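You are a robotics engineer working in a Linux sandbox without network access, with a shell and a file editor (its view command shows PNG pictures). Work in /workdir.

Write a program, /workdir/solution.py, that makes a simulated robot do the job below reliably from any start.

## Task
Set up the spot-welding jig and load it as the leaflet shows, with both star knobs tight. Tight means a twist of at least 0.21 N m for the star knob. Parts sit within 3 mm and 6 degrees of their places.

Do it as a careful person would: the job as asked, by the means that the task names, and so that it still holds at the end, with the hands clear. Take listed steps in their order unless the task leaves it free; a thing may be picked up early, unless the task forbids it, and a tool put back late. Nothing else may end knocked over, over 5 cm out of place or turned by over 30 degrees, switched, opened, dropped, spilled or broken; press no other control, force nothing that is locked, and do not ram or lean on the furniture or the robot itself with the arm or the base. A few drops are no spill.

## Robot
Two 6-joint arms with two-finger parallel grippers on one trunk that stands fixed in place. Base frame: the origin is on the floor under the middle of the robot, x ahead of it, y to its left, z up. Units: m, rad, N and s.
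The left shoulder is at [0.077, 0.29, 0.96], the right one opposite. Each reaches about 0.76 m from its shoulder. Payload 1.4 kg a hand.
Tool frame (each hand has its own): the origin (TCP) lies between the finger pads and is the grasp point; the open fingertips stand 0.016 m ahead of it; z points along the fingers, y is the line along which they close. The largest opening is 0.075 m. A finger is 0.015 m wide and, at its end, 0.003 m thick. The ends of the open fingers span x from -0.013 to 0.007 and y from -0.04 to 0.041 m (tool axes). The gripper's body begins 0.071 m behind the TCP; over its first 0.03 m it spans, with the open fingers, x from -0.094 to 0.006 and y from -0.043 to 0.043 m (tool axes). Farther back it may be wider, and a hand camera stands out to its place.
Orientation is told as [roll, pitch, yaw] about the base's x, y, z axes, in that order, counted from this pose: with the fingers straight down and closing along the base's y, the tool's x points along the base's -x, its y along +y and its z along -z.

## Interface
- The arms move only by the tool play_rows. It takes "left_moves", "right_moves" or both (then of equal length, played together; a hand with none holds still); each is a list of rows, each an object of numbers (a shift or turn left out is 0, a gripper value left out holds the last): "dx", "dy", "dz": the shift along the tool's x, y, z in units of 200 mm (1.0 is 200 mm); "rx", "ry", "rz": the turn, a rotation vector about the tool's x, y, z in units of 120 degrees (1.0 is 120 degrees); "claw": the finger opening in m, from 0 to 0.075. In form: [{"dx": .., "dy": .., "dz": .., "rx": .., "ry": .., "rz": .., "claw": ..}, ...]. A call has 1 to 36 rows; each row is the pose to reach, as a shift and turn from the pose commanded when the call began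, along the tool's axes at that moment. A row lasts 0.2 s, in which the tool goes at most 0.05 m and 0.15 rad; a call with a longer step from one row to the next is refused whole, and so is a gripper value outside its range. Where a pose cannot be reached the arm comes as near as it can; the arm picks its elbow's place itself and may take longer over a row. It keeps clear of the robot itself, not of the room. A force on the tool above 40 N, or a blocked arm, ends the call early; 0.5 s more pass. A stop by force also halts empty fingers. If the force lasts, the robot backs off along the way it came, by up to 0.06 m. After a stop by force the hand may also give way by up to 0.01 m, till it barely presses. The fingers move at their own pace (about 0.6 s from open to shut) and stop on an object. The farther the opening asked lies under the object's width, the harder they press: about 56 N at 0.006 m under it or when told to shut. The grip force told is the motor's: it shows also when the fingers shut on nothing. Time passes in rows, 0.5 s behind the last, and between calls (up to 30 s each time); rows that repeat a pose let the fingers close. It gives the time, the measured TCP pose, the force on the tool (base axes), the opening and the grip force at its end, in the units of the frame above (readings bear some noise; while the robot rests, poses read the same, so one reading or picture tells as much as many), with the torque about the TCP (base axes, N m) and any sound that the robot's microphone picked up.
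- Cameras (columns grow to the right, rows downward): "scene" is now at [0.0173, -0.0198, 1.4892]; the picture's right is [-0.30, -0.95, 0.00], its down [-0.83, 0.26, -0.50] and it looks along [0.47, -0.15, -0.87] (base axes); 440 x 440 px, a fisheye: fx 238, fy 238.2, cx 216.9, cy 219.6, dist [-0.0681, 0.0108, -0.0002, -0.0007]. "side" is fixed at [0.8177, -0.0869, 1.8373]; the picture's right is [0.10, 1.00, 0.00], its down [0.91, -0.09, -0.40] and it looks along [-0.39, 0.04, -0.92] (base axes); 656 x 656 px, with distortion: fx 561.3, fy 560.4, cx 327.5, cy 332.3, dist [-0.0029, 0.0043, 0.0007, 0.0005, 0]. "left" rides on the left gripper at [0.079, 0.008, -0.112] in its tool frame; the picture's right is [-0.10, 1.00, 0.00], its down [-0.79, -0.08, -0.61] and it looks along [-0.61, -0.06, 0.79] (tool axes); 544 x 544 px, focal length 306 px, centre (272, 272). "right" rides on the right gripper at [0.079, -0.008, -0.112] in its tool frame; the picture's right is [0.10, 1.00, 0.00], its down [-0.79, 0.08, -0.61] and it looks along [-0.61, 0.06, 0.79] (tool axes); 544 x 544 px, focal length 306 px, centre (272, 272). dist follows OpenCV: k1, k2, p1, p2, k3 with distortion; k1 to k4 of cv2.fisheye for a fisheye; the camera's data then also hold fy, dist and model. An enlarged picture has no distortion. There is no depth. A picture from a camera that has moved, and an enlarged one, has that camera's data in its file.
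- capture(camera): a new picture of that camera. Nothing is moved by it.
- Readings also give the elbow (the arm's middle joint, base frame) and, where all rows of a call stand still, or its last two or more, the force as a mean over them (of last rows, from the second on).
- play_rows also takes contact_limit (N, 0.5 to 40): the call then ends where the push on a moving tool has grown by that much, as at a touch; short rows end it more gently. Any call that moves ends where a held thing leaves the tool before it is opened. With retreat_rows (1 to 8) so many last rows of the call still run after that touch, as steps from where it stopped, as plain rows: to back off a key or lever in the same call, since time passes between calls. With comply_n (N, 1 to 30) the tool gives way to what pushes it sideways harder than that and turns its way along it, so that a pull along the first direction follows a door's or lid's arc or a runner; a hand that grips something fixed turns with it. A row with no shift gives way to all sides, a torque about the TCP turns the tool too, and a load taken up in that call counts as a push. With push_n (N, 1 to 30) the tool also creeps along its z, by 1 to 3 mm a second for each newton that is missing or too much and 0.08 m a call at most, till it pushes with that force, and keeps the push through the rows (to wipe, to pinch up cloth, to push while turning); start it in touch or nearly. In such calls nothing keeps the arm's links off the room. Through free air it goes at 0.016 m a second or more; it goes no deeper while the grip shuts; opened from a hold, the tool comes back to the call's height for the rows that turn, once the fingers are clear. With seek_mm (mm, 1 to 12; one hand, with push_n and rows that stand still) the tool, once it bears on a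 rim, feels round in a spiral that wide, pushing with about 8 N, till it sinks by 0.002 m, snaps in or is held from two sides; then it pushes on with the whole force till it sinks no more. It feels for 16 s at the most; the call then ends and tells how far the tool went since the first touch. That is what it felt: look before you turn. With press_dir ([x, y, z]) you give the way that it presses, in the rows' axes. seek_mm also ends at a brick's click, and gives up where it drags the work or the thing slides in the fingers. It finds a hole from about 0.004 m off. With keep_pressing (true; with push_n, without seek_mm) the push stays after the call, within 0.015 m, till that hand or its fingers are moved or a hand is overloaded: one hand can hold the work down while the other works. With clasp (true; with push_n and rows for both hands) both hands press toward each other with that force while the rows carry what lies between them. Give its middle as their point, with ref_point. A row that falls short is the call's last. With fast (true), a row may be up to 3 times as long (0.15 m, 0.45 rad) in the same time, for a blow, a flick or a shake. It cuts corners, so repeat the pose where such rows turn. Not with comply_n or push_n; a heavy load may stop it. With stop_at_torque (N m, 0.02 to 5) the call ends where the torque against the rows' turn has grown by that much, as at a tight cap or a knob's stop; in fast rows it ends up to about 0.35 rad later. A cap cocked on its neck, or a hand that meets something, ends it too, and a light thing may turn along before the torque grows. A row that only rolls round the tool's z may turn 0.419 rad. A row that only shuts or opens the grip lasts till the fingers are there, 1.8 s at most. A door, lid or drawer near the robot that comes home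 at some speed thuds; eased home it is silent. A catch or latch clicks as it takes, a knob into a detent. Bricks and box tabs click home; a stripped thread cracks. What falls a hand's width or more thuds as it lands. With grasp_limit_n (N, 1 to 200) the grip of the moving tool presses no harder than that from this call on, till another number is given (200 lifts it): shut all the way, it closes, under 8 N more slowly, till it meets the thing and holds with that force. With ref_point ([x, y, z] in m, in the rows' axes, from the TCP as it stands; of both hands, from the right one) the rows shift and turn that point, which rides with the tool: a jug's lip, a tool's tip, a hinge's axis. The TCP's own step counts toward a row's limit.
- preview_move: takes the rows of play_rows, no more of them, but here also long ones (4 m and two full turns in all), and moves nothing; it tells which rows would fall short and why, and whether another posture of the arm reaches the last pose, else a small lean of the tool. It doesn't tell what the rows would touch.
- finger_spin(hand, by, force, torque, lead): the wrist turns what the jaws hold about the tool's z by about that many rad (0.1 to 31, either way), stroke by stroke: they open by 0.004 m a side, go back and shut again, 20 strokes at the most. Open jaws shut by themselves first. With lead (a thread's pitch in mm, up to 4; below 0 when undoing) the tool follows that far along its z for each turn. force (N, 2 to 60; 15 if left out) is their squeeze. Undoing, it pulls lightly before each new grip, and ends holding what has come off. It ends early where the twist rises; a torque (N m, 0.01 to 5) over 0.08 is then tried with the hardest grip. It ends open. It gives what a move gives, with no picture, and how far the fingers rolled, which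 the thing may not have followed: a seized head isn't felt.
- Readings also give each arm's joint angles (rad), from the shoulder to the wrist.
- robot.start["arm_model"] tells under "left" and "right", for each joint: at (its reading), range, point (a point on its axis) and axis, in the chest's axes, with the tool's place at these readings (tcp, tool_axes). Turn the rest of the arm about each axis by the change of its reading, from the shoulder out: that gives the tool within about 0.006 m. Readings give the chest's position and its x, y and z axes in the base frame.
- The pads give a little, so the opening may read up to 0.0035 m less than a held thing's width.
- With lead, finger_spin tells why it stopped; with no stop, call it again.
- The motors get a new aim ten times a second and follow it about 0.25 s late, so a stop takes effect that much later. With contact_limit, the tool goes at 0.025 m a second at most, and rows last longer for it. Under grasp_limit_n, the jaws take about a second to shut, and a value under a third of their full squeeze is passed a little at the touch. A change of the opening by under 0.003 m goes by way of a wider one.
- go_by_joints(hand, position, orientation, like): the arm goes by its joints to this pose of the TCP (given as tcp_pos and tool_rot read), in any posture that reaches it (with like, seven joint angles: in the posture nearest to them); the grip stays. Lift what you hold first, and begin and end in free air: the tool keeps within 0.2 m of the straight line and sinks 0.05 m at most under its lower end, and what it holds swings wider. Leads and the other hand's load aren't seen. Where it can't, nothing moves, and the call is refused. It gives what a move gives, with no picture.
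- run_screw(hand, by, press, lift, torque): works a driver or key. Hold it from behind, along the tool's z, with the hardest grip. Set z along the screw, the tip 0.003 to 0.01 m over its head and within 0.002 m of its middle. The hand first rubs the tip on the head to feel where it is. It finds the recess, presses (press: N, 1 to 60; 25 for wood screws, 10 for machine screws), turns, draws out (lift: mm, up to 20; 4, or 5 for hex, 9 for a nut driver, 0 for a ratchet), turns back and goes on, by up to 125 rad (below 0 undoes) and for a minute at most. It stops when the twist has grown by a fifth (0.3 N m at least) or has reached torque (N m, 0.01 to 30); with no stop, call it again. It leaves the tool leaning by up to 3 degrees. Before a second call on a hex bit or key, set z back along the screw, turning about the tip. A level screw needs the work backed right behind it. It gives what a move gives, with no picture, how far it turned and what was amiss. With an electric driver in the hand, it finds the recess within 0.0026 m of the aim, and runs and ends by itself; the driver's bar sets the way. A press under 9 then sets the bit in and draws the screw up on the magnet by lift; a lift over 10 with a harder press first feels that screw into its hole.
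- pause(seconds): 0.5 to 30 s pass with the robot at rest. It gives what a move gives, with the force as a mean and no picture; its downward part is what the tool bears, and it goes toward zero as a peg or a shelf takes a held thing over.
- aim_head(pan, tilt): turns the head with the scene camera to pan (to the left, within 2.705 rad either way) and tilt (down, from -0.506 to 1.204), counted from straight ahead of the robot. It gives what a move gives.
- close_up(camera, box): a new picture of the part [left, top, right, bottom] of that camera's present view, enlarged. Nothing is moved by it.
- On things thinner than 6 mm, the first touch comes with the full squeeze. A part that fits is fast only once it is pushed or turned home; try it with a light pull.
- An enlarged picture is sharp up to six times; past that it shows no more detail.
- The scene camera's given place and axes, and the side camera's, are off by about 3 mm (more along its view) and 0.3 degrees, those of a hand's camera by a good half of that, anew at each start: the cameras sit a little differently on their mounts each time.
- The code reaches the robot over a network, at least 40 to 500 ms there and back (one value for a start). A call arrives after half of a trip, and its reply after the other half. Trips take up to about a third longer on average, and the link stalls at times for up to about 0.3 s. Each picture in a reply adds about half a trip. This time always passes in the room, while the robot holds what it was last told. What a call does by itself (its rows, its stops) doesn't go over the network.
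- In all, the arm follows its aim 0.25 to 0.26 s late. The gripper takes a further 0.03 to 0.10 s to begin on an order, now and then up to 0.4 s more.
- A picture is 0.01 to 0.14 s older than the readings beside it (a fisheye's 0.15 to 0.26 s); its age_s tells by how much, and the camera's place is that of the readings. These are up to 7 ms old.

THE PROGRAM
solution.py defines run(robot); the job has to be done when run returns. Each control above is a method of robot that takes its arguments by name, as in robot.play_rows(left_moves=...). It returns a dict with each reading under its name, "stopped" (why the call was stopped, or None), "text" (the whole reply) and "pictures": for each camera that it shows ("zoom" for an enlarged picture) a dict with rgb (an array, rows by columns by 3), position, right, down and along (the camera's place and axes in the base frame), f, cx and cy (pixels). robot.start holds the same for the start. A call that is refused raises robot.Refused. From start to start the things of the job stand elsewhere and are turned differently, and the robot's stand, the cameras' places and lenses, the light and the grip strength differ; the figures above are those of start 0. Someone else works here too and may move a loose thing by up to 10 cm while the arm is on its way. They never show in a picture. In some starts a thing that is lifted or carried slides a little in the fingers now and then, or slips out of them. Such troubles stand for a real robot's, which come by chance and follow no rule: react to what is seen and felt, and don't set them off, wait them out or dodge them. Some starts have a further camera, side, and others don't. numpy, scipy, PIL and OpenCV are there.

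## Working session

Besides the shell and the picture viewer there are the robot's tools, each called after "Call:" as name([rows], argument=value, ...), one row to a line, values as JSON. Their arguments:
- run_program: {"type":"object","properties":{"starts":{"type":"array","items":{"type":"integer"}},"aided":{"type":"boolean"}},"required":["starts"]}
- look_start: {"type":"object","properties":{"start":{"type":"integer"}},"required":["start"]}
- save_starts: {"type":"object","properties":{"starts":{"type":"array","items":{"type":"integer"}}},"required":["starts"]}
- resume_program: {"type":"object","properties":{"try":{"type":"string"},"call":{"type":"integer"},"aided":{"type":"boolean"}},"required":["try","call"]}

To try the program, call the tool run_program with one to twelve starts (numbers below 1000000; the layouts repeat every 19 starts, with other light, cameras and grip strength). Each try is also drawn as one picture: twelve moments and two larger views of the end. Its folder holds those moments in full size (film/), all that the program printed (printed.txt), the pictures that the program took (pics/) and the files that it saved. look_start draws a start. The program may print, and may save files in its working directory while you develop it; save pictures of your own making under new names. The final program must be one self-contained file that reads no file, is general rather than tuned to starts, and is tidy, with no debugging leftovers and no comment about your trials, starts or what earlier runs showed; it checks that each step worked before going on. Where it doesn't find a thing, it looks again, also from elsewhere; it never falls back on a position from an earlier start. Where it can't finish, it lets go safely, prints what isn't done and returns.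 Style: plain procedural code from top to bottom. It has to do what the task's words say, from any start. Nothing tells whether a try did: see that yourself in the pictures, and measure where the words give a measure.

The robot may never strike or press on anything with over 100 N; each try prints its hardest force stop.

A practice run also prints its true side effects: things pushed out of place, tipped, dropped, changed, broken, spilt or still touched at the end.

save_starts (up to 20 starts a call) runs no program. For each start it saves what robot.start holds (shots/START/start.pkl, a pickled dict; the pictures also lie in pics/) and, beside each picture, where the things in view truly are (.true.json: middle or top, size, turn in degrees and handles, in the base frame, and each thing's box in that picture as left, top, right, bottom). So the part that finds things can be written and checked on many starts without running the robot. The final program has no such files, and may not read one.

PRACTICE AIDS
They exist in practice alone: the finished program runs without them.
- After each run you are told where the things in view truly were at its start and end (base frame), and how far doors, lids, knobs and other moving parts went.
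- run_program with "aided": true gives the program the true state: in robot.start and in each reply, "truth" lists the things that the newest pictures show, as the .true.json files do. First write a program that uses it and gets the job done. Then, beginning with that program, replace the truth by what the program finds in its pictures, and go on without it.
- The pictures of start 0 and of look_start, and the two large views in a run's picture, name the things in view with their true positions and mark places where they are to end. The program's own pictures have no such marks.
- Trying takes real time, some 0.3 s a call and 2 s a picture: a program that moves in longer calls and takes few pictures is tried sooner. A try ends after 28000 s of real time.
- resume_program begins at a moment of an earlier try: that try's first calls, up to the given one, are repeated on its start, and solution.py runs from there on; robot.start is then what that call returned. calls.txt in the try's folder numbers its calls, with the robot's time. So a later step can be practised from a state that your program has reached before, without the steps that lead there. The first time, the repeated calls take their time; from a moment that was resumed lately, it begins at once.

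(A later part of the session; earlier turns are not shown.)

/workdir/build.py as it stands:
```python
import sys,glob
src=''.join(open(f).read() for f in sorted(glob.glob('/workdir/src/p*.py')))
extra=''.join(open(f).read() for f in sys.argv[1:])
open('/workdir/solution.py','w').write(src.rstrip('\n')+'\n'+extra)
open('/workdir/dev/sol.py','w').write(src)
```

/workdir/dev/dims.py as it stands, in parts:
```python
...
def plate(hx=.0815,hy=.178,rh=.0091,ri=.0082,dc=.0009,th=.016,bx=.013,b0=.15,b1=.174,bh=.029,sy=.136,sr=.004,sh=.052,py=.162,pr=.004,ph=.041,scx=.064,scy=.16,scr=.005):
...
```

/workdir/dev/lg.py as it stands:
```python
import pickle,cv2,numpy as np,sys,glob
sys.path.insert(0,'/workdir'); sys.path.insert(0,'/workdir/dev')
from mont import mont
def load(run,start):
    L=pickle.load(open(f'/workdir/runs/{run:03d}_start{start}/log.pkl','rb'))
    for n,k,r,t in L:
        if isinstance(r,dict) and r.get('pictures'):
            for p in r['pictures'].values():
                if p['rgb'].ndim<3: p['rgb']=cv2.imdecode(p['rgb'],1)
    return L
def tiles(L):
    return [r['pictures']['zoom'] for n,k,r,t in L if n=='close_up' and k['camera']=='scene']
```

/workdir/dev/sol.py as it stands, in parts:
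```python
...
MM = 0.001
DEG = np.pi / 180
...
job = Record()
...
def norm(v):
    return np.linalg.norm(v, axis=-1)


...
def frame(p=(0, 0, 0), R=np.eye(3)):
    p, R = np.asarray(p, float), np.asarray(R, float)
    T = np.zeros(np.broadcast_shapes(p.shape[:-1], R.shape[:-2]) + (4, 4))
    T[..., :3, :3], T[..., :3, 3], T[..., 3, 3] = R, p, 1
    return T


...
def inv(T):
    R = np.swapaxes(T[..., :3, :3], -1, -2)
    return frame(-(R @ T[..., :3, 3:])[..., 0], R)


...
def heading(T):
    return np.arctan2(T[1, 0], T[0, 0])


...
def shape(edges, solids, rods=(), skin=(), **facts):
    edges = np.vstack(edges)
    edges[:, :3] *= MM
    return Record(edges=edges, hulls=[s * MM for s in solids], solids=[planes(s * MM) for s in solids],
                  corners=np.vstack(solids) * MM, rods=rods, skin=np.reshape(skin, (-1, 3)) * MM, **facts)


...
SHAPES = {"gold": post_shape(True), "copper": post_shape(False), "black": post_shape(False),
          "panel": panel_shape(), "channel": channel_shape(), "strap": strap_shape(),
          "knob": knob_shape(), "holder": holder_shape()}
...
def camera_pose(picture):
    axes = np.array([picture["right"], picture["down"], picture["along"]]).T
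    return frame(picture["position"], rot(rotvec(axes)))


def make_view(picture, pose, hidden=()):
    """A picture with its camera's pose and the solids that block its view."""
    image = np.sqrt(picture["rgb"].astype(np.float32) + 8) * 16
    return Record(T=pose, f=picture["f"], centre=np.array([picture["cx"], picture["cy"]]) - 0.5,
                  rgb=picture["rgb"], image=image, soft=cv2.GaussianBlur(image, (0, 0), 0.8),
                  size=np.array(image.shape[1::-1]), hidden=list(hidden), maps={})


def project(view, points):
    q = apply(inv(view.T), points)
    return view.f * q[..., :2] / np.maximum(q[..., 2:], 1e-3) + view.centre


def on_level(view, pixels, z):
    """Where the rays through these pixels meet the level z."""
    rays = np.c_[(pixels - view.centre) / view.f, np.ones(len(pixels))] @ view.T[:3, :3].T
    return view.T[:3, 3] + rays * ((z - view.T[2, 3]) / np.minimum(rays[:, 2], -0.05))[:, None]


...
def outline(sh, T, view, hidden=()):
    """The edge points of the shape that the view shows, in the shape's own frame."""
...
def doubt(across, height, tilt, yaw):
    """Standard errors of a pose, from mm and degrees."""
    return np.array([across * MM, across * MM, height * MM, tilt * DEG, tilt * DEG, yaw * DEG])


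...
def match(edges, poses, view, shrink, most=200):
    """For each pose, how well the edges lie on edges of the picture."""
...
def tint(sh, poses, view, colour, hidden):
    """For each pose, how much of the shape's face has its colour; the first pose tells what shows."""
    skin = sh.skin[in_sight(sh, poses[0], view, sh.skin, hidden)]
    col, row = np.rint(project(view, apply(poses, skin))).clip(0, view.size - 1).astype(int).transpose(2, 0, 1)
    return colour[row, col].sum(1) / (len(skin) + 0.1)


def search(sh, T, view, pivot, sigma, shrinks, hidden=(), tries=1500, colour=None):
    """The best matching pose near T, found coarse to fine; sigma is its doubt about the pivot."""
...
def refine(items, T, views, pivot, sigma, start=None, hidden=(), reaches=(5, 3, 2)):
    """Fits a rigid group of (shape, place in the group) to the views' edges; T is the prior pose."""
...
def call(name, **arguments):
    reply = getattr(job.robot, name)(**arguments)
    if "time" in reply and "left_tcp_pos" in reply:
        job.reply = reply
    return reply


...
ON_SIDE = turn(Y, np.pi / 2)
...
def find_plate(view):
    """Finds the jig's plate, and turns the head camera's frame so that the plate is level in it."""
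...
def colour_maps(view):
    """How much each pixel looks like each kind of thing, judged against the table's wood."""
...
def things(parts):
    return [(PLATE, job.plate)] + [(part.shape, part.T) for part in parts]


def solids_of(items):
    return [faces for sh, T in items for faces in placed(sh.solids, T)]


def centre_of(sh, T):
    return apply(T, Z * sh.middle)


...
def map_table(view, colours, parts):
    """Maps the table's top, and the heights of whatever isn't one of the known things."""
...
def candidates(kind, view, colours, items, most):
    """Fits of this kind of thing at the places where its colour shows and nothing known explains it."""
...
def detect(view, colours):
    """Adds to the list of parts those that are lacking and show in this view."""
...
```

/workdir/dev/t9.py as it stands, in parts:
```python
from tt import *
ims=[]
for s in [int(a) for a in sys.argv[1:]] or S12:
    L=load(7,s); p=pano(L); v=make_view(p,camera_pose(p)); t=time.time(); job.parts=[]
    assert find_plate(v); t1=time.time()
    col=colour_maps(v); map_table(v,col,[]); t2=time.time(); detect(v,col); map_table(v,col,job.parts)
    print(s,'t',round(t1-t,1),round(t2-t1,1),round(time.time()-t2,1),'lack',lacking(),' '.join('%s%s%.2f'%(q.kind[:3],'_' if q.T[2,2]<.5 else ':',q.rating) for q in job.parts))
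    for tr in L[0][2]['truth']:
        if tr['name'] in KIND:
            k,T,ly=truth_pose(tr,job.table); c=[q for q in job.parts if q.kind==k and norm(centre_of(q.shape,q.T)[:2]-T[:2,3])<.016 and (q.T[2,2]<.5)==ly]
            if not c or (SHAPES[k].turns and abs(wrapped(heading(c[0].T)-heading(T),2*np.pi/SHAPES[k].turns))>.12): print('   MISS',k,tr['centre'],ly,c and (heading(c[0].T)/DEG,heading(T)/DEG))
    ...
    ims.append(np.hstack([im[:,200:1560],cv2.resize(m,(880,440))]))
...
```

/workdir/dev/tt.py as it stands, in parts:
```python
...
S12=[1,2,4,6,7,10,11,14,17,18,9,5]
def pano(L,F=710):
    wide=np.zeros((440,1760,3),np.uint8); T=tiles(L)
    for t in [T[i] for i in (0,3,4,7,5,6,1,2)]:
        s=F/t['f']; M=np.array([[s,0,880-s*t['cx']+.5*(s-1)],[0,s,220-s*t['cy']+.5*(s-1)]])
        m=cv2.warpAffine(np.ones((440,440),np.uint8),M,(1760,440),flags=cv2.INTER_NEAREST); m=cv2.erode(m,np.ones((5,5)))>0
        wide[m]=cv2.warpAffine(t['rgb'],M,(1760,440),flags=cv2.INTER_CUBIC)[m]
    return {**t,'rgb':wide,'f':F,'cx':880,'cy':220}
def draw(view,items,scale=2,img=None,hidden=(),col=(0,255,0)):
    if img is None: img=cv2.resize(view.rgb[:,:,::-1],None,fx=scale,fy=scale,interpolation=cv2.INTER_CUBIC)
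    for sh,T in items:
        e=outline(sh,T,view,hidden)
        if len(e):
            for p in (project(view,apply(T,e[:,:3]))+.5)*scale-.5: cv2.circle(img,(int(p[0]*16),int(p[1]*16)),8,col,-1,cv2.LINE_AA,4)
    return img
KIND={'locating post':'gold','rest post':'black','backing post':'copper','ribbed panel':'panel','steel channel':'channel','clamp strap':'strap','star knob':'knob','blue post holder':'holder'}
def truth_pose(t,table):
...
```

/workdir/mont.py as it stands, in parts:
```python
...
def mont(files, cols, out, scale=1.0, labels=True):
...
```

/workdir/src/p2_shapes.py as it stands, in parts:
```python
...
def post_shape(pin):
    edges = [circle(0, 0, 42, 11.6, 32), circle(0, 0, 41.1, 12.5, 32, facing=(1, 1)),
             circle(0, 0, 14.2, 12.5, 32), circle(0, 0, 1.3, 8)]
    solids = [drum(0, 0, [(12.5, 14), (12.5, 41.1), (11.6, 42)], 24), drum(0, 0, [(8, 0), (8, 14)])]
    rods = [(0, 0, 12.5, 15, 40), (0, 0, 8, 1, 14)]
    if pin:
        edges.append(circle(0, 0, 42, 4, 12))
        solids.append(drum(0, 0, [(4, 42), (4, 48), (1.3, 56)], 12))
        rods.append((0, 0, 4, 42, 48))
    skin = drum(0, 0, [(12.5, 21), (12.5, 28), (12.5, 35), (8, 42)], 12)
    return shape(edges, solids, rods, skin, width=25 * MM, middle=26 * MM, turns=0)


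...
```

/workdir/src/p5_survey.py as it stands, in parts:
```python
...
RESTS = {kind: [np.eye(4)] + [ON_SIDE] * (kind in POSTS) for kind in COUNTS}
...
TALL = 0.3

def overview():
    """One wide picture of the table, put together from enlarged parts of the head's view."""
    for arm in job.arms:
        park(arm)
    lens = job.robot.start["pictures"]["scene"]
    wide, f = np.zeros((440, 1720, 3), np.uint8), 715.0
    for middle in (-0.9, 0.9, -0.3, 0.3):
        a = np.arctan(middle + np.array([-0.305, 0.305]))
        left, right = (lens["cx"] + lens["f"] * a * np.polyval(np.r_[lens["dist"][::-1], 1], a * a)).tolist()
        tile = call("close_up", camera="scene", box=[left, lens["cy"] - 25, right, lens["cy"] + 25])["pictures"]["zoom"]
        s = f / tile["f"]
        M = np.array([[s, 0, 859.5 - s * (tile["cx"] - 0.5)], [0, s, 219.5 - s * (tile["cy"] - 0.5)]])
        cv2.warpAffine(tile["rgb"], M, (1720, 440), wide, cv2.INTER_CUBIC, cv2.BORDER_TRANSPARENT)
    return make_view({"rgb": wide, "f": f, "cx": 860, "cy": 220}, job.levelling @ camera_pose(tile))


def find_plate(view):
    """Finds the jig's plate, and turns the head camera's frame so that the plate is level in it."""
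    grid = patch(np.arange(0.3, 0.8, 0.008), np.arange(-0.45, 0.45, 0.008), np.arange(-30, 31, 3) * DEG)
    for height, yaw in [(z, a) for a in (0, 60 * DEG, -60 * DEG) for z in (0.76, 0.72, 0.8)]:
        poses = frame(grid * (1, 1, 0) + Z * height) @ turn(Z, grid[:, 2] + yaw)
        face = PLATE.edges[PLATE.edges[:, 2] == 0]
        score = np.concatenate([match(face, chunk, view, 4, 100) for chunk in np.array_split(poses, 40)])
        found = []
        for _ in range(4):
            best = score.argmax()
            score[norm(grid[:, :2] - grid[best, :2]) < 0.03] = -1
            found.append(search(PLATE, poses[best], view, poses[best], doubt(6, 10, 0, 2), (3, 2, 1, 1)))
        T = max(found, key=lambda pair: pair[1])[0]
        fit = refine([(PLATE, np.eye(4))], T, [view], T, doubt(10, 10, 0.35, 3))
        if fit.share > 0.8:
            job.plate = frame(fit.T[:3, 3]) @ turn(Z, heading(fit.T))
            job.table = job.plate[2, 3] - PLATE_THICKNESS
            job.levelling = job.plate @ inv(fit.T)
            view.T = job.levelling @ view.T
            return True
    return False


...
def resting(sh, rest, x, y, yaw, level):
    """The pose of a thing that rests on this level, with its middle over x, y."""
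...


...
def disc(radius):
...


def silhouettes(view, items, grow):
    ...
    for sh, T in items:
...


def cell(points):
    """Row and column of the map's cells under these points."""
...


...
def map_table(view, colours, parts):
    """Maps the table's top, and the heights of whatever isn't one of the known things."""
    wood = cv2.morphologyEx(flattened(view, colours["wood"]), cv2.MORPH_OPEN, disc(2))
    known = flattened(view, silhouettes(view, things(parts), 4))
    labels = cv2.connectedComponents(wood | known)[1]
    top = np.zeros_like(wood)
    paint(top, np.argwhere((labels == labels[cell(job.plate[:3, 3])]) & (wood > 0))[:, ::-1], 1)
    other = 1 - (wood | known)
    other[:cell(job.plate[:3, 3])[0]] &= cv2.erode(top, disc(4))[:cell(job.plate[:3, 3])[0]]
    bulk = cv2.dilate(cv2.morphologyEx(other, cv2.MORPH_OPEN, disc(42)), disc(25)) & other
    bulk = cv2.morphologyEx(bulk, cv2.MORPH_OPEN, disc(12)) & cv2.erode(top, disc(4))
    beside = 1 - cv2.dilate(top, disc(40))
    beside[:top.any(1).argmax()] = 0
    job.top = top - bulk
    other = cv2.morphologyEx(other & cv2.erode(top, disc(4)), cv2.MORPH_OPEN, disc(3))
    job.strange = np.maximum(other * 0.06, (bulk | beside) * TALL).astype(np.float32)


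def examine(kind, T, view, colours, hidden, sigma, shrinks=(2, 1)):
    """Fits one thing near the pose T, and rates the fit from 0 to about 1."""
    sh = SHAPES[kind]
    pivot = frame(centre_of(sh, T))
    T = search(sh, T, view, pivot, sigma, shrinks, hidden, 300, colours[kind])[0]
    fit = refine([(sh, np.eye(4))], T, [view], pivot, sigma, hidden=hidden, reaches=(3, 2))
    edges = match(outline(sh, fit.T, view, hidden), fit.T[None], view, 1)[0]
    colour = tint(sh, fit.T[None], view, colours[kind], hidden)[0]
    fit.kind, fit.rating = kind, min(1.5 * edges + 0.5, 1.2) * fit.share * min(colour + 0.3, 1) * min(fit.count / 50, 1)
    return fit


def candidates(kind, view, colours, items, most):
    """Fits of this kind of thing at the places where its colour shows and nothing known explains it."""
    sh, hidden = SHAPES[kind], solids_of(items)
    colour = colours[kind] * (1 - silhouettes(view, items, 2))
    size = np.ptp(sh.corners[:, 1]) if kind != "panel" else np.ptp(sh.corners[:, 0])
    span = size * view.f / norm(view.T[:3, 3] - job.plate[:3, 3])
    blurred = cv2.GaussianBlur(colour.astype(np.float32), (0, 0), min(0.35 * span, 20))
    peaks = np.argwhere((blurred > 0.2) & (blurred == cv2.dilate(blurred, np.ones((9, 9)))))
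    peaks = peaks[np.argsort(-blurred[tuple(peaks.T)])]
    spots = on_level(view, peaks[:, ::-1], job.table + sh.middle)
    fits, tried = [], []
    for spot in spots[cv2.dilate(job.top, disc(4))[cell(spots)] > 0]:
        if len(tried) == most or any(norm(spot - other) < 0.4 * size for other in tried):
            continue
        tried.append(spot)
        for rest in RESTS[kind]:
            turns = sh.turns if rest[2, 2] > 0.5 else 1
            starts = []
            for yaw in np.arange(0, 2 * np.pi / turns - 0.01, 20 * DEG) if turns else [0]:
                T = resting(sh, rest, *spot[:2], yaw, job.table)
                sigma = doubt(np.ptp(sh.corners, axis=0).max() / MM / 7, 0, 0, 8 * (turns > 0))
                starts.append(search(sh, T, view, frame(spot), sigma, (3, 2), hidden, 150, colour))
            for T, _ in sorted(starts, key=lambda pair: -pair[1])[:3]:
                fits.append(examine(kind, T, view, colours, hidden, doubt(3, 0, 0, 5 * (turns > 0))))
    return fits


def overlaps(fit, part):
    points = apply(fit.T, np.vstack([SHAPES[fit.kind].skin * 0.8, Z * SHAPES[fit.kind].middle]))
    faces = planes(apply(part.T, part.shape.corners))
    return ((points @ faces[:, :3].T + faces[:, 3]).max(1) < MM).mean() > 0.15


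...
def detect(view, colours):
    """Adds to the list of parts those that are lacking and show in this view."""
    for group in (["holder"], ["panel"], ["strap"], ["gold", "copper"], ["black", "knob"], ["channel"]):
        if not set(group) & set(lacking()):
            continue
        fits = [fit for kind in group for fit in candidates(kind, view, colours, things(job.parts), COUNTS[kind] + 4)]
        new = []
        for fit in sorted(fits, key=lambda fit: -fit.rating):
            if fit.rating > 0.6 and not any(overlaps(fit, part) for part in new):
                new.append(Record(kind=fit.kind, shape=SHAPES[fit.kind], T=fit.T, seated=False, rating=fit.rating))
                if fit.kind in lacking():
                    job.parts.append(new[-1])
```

View /workdir/v/a.png

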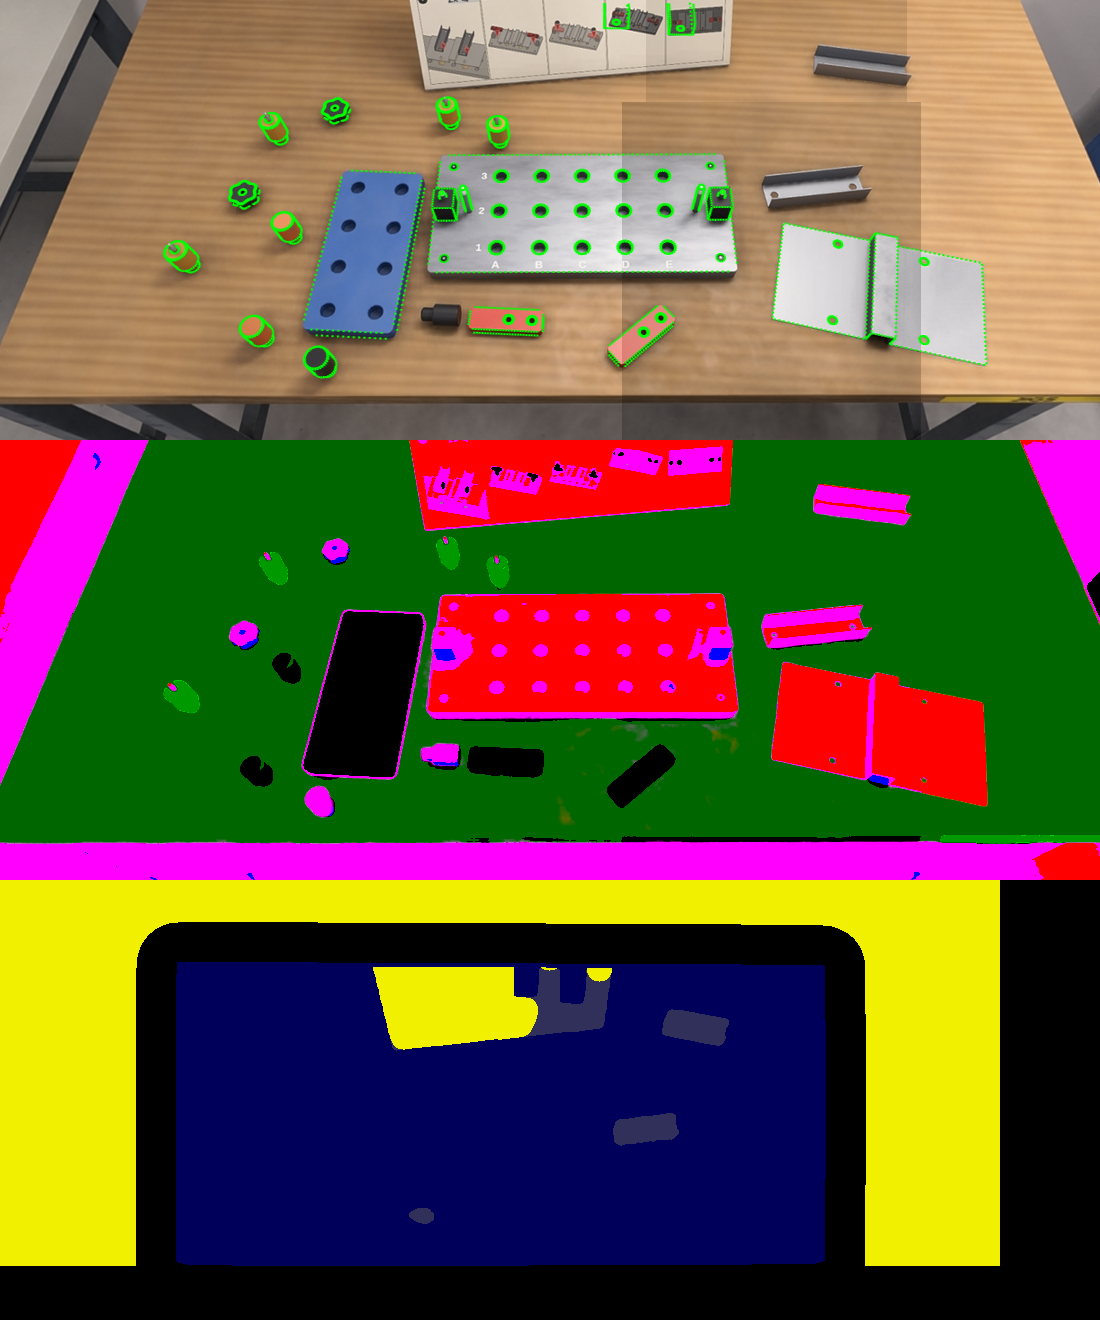

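```bash
cd /workdir && python3 - <<'EOF'
p='src/p5_survey.py'; s=open(p).read()
a=s.index("def overview"); b=s.index("def find_plate")
s=s[:a]+'''def stitched(tiles, f=700.0, size=(1700, 440)):
    """One picture from enlarged parts of a view, which differ in exposure."""
    total, weights = np.zeros(size[::-1] + (3,), np.float32), np.full(size[::-1] + (1,), 1e-9, np.float32)
    for tile in tiles:
        s = f / tile["f"]
        M = np.c_[np.eye(2) * s, (np.array(size) - 1) / 2 - s * (np.array([tile["cx"], tile["cy"]]) - 0.5)]
        image = cv2.warpAffine(tile["rgb"].astype(np.float32), M, size, None, cv2.INTER_CUBIC, cv2.BORDER_REPLICATE)
        weight = cv2.warpAffine(np.float32(np.outer(*map(np.hanning, tile["rgb"].shape[:2]))), M, size)[..., None]
        both = (np.minimum(weight, weights) > 1e-4)[..., 0]
        if both.any():
            image *= np.median((total[both] / weights[both] + 1) / (image[both].clip(0) + 1), 0)
        total, weights = total + image * weight, weights + weight
    return {"rgb": (total / weights).clip(0, 255), "f": f, "cx": size[0] / 2, "cy": size[1] / 2}


def overview():
    """The head's view of the whole table, with both arms out of the way."""
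    for arm in job.arms:
        park(arm)
    lens, tiles = job.robot.start["pictures"]["scene"], []
    for middle in (0.3, -0.3, 0.9, -0.9):
        a = np.arctan(middle + np.array([-0.318, 0.318]))
        left, right = (lens["cx"] + lens["f"] * a * np.polyval(np.r_[lens["dist"][::-1], 1], a * a)).tolist()
        box = [left, lens["cy"] - 25, right, lens["cy"] + 25]
        tiles.append(call("close_up", camera="scene", box=box)["pictures"]["zoom"])
    return make_view(stitched(tiles), job.levelling @ camera_pose(tiles[0]))


'''+s[b:]
a=s.index("    other = 1 - (wood | known)"); b=s.index("def examine")
s=s[:a]+'''    other, inner, middle = 1 - (wood | known), cv2.erode(top, disc(4)), cell(job.plate[:3, 3])[0]
    other[:middle] &= inner[:middle]
    bulk = cv2.dilate(cv2.morphologyEx(other, cv2.MORPH_OPEN, disc(42)), disc(25)) & other
    bulk = cv2.morphologyEx(bulk, cv2.MORPH_OPEN, disc(12)) & inner
    beside = 1 - cv2.dilate(top, disc(40))
    beside[:top.any(1).argmax()] = 0
    job.top = inner - bulk
    other = cv2.morphologyEx(other & inner, cv2.MORPH_OPEN, disc(3))
    job.strange = np.maximum(other * 0.06, (bulk | beside) * TALL).astype(np.float32)


'''+s[b:]
s=s.replace("spots[cv2.dilate(job.top, disc(4))[cell(spots)] > 0]","spots[job.top[cell(spots)] > 0]")
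open(p,'w').write(s)
p='dev/tt.py'; s=open(p).read()
a=s.index("def pano"); b=s.index("def draw")
s=s[:a]+'''def pano(L):
    T=tiles(L); return {**T[0],**stitched([T[i] for i in (1,2,5,6,0,3,4,7)])}
'''+s[b:]
s=s.replace("cv2.resize(view.rgb[:,:,::-1],","cv2.resize(view.rgb[:,:,::-1].astype(np.uint8),")
open(p,'w').write(s)
EOF
python3 build.py; cd dev; OMP_NUM_THREADS=1 python3 t9.py
```

```text
1 t 0.9 0.2 3.7 lack [] hol:1.14 pan:1.20 str:1.20 str:1.08 gol:1.14 gol:1.12 gol:1.05 cop:0.99 cop:0.97 gol:0.91 kno:1.20 kno:1.20 bla:1.16 bla:1.11 cha:1.02 cha:0.94
2 t 0.9 0.2 4.1 lack [] hol:1.18 pan:1.20 str:1.20 str:1.20 gol:1.08 cop:1.07 cop:1.00 gol:0.98 gol:0.97 gol:0.95 kno:1.16 bla:1.12 bla:1.09 kno:1.09 cha:1.11 cha:1.10
4 t 0.7 0.2 3.6 lack [] hol:1.15 pan:1.20 str:1.20 str:1.20 gol:1.18 gol:1.18 gol:1.09 gol:1.06 cop:1.02 cop:1.00 kno:1.20 kno:1.19 bla:1.18 bla_0.94 cha:1.02 cha:0.90
6 t 0.7 0.2 3.7 lack [] hol:1.17 pan:1.19 str:1.20 str:1.20 gol:1.19 gol:1.13 cop:1.13 cop:1.07 gol:0.98 gol:0.94 bla:1.15 kno:1.13 bla:1.10 kno:1.08 cha:0.95 cha:0.89
7 t 0.7 0.2 4.3 lack [] hol:1.16 pan:1.19 str:1.20 str:1.20 gol:1.19 gol:1.16 gol:1.14 gol:1.05 cop:1.00 cop:0.98 kno:1.20 kno:1.19 bla:1.19 bla_0.63 cha:1.03 cha:1.02
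   MISS black [0.49, 0.401, 0.752] True []
10 t 0.9 0.3 5.0 lack [] hol:1.18 pan:1.19 str:1.20 str:1.19 gol:1.15 gol:1.15 gol:1.10 cop:1.06 cop:1.01 gol_0.73 bla:1.20 kno:1.20 kno:1.16 bla:1.11 cha:1.13 cha:0.99
11 t 0.9 0.3 5.6 lack ['black'] hol:1.19 pan:1.18 str:1.18 str:0.85 cop:1.12 gol:1.09 gol:1.07 cop:1.06 gol:0.99 gol:0.94 bla:1.19 kno:1.18 kno:1.18 cha:1.19 cha:0.89
   MISS black [0.328, 0.158, 0.752] True []
14 t 0.9 0.3 5.4 lack [] hol:1.17 pan:1.18 str:1.20 str:1.20 cop:1.19 cop:1.15 gol:1.09 gol:1.01 gol:0.95 gol:0.90 bla:1.17 bla:1.13 kno:1.11 kno:1.10 cha:1.14 cha:1.05
17 t 0.9 0.3 4.2 lack [] hol:1.20 pan:1.20 str:1.20 str:1.20 cop:1.16 gol:1.13 gol:1.12 gol:1.08 gol:0.99 cop:0.78 bla:1.16 kno:1.13 bla:1.10 kno:1.09 cha:1.12 cha:1.07
18 t 0.9 0.3 4.3 lack [] hol:1.19 pan:1.20 str:1.20 str:1.19 gol:1.19 gol:1.18 gol:1.18 gol:1.10 cop:1.00 cop:0.81 kno:1.20 kno:1.20 bla:1.14 bla_1.06 cha:1.11 cha:1.10
9 t 0.7 0.2 4.1 lack [] hol:1.18 pan:1.19 str:1.20 str:1.13 gol:1.19 gol:1.18 gol:1.18 gol:1.17 cop:0.97 cop:0.96 bla:1.20 kno:1.20 bla:1.19 kno:1.18 cha:1.12 cha:1.12
5 t 0.7 0.2 3.4 lack [] hol:1.09 pan:1.19 str:1.19 str:1.19 gol:1.09 cop:1.06 gol:1.00 gol:0.99 gol:0.99 cop_0.95 bla:1.15 kno:1.11 bla:1.07 kno:1.07 cha:1.19 cha:1.19
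```

```bash
cd /workdir/dev; cat > t11.py <<'EOF'
from tt import *
ims=[]
for s in(7,11,10,4,5,18):
    L=load(7,s); p=pano(L); v=make_view(p,camera_pose(p)); job.parts=[]
    find_plate(v); col=colour_maps(v); map_table(v,col,[]); detect(v,col)
    for tr in L[0][2]['truth']:
        if tr['name'] in KIND and truth_pose(tr,0)[2]:
            k=KIND[tr['name']]; c=np.array(tr['centre']); c[2]=job.table+.0125
            others=[q for q in job.parts if q.T[2,2]>.5]
            F=[f for f in candidates(k,v,col,things(others),6) if norm(centre_of(SHAPES[k],f.T)-c)<.03]
            print(s,[(round(f.rating,2),round(f.share,2),f.count,round(heading(f.T@inv(ON_SIDE))/DEG) if f.T[2,2]<.5 else 'up') for f in F])
            u=project(v,c[None])[0].astype(int)*5
            for it in([],[(SHAPES[k],max(F,key=lambda f:f.rating).T)] if F else []):
                ims.append(draw(v,it,5,hidden=solids_of(things(others)))[u[1]-130:u[1]+130,u[0]-130:u[0]+130].copy())
mont(ims[0::2]+ims[1::2],6,'/workdir/v/a.png')
EOF
OMP_NUM_THREADS=1 python3 t11.py
```

```text
7 [(np.float32(0.53), 0.65, 107, 'up'), (np.float32(0.7), 0.76, 82, -103), (np.float32(0.85), 0.86, 81, 88), (np.float32(0.54), 0.68, 81, -69)]
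11 [(np.float32(0.4), 0.58, 113, 'up'), (np.float32(0.52), 0.66, 101, 7), (np.float32(0.51), 0.64, 101, 8), (np.float32(0.53), 0.67, 101, 8)]
10 [(np.float32(0.43), 0.58, 133, 'up'), (np.float32(0.85), 0.92, 97, -13), (np.float32(0.71), 0.81, 128, 180), (np.float32(0.84), 0.91, 97, -14)]
4 [(np.float32(0.58), 0.73, 117, 'up'), (np.float32(0.94), 0.92, 103, 85), (np.float32(0.43), 0.59, 82, 13), (np.float32(0.58), 0.7, 111, -112)]
5 [(np.float32(0.41), 0.54, 118, 'up'), (np.float32(0.93), 0.91, 86, 89), (np.float32(0.56), 0.71, 89, 76), (np.float32(0.57), 0.69, 95, 48)]
18 [(np.float32(0.53), 0.67, 124, 'up'), (np.float32(0.53), 0.66, 102, 91), (np.float32(1.07), 0.96, 96, 174), (np.float32(0.55), 0.69, 102, 92)]
```

View /workdir/v/a.png

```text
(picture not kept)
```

```bash
cd /workdir && python3 - <<'EOF'
p='src/p5_survey.py'; s=open(p).read()
a=s.index("def examine"); b=s.index("def overlaps")
s=s[:a]+'''def examine(kind, T, view, colour, hidden, sigma):
    """Fits one thing near the pose T, and rates the fit from 0 to about 1."""
    sh = SHAPES[kind]
    pivot = frame(centre_of(sh, T))
    T = search(sh, T, view, pivot, sigma, (2, 1, 1), hidden, 200, colour)[0]
    fit = refine([(sh, np.eye(4))], T, [view], pivot, sigma, hidden=hidden, reaches=(2, 2))
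    edges = match(outline(sh, fit.T, view, hidden), fit.T[None], view, 1)[0]
    inside = tint(sh, fit.T[None], view, colour, hidden)[0]
    mask = silhouettes(view, [(sh, fit.T)], 2)
    ring = cv2.dilate(mask, disc(3)) > mask
    spill = colour[ring].sum() / (ring.sum() + 1)
    fit.kind = kind
    fit.rating = (1.5 * edges + 0.5) * fit.share * min(inside + 0.3, 1) * min(fit.count / 50, 1) * (1 - min(2 * spill, 0.3))
    return fit


def candidates(kind, view, colour, items, most):
    """Fits of this kind of thing at the places where its colour shows and nothing known explains it."""
    sh, hidden = SHAPES[kind], solids_of(items)
    colour = colour * (1 - silhouettes(view, items, 2))
    size, length = np.sort(np.ptp(sh.corners[:, :2], axis=0))
    span = size * view.f / norm(view.T[:3, 3] - job.plate[:3, 3])
    blurred = cv2.GaussianBlur(colour.astype(np.float32), (0, 0), min(0.35 * span, 20))
    peaks = np.argwhere((blurred > 0.2) & (blurred == cv2.dilate(blurred, np.ones((9, 9)))))
    spots = on_level(view, peaks[np.argsort(-blurred[tuple(peaks.T)]), ::-1], job.table + sh.middle)
    shrinks = np.maximum(np.rint(span / 25 * np.array([1.5, 1])), (2, 1)).clip(1, 4).tolist()
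    fits, tried = [], []
    for spot in spots[job.top[cell(spots)] > 0]:
        if len(tried) == most or any(norm(spot - other) < 0.4 * size for other in tried):
            continue
        tried.append(spot)
        for rest in RESTS[kind]:
            turns = sh.turns if rest[2, 2] > 0.5 else 1
            level = resting(sh, rest, 0, 0, 0, job.table)[2, 3] + (rest[:3, 2] * sh.middle)[2]
            spot = on_level(view, project(view, spot[None]), level)[0]
            starts = [search(sh, resting(sh, rest, *spot[:2], yaw, job.table), view, frame(spot),
                             doubt(max(length / MM / 7, 5), 0, 0, 8 * (turns > 0)), shrinks, hidden, 150, colour)
                      for yaw in (np.arange(0, 359 / turns, 20) * DEG if turns else [0])]
            for T, _ in sorted(starts, key=lambda pair: -pair[1])[:4]:
                fits.append(examine(kind, T, view, colour, hidden, doubt(2, 0, 0, 5 * (turns > 0))))
    return fits


'''+s[b:]
s=s.replace("candidates(kind, view, colours, things","candidates(kind, view, colours[kind], things")
open(p,'w').write(s)
p='src/p2_shapes.py'; s=open(p).read()
s=s.replace("[(12.5, 21), (12.5, 28), (12.5, 35), (8, 42)], 12)","[(4, 0), (8, 6), (12.5, 21), (12.5, 28), (12.5, 35), (8, 42)], 12)")
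open(p,'w').write(s)
EOF
python3 build.py; cd dev; sed -i 's/candidates(k,v,col,/candidates(k,v,col[k],/; s/round(f.rating,2)/round(float(f.rating),2)/' t11.py; OMP_NUM_THREADS=1 python3 t11.py & OMP_NUM_THREADS=1 python3 t9.py > ../v/t9.txt; wait; cat ../v/t9.txt
```

```text
7 [(0.44, 0.71, 107, 'up'), (0.61, 0.86, 81, 88), (0.6, 0.85, 81, 88), (0.59, 0.8, 80, -103), (0.54, 0.77, 52, 70)]
11 [(0.3, 0.62, 113, 'up'), (0.88, 0.92, 116, -92), (0.88, 0.92, 116, -92), (0.9, 0.92, 116, -92), (0.34, 0.57, 107, 104)]
10 [(0.29, 0.55, 133, 'up'), (0.84, 0.91, 97, -13), (0.84, 0.91, 97, -14), (0.84, 0.91, 97, -14), (0.6, 0.8, 128, -180)]
4 [(0.32, 0.62, 117, 'up'), (0.86, 0.92, 102, 85), (0.86, 0.92, 102, 85), (0.56, 0.85, 103, -96), (0.51, 0.69, 116, -111)]
5 [(0.28, 0.58, 118, 'up'), (0.82, 0.91, 86, 89), (0.82, 0.91, 86, 89), (0.7, 0.79, 99, -89), (0.69, 0.79, 99, -89)]
18 [(0.39, 0.65, 123, 'up'), (0.99, 0.93, 101, -8), (0.98, 0.93, 101, -8), (0.98, 0.93, 101, -8), (0.62, 0.7, 111, -173)]
1 t 1.2 0.3 5.1 lack [] hol:1.14 pan:1.31 str:1.38 str:1.21 gol:1.25 gol:1.13 cop:1.12 cop:1.11 gol:1.04 gol:0.98 bla:1.25 bla:1.19 kno:1.19 kno:1.06 cha:1.03 cha:0.96
2 t 0.8 0.3 6.9 lack [] hol:1.18 pan:1.36 str:1.35 str:1.32 gol:1.08 cop:1.08 cop:1.01 gol:0.98 gol:0.97 gol:0.95 bla:1.24 bla:1.21 kno:1.14 kno:1.10 cha:1.11 cha:1.11
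4 t 0.8 0.2 4.6 lack [] hol:1.15 pan:1.28 str:1.37 str:1.37 gol:1.23 gol:1.22 cop:1.16 cop:1.09 gol:1.08 gol:1.06 bla:1.15 kno:1.05 kno:0.92 bla_0.88 cha:1.02 cha:0.90
6 t 0.8 0.2 4.2 lack [] hol:1.17 pan:1.21 str:1.38 str:1.37 gol:1.20 gol:1.13 cop:1.13 cop:1.07 gol:0.98 gol:0.93 bla:1.26 bla:1.23 kno:1.11 kno:1.08 cha:0.95 cha:0.88
7 t 0.8 0.2 5.4 lack ['black'] hol:1.16 pan:1.33 str:1.39 str:1.35 gol:1.19 gol:1.19 gol:1.10 cop:1.09 gol:1.07 cop:1.07 bla:1.25 kno:1.24 kno:1.21 cha:1.03 cha:1.00
   MISS black [0.49, 0.401, 0.752] True []
10 t 1.2 0.3 4.8 lack [] hol:1.18 pan:1.30 str:1.36 str:1.31 cop:1.17 gol:1.16 cop:1.14 gol:1.14 gol:1.10 gol_0.84 bla:1.30 bla:1.24 kno:1.23 kno:1.19 cha:1.13 cha:0.99
11 t 0.8 0.3 5.1 lack [] hol:1.19 pan:1.26 str:1.31 str:0.99 cop:1.12 gol:1.09 gol:1.07 cop:1.06 gol:0.99 gol:0.94 bla:1.24 kno:1.18 kno:1.17 bla_0.91 cha:1.19 cha:0.90
14 t 0.8 0.2 5.0 lack [] hol:1.21 pan:1.18 str:1.38 str:1.38 cop:1.20 cop:1.19 gol:1.02 gol:0.83 gol:0.76 gol:0.73 bla:1.31 bla:1.12 kno:1.11 kno:1.09 cha:1.14 cha:1.05
17 t 0.8 0.2 4.4 lack [] hol:1.21 pan:1.23 str:1.35 str:1.34 cop:1.16 gol:1.12 gol:1.12 gol:1.10 gol:1.00 cop:0.87 bla:1.32 kno:1.12 kno:1.08 bla:0.71 cha:1.12 cha:1.08
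18 t 0.7 0.2 4.3 lack [] hol:1.19 pan:1.36 str:1.38 str:1.37 gol:1.21 gol:1.19 gol:1.18 gol:1.14 cop:1.11 cop:0.83 bla:1.30 kno:1.24 kno:1.20 bla_0.99 cha:1.11 cha:1.10
9 t 1.0 0.3 6.4 lack [] hol:1.19 pan:1.27 str:1.34 str:1.28 gol:1.21 gol:1.19 gol:1.19 gol:1.18 cop:1.12 cop:0.97 bla:1.34 bla:1.31 kno:1.21 kno:1.18 cha:1.12 cha:1.11
5 t 0.8 0.2 6.7 lack [] hol:1.09 pan:1.30 str:1.33 str:1.29 gol:1.09 cop:1.07 gol:1.00 gol:0.99 gol:0.97 cop_0.82 bla:1.24 bla:1.16 kno:1.08 kno:1.08 cha:1.20 cha:1.20
```

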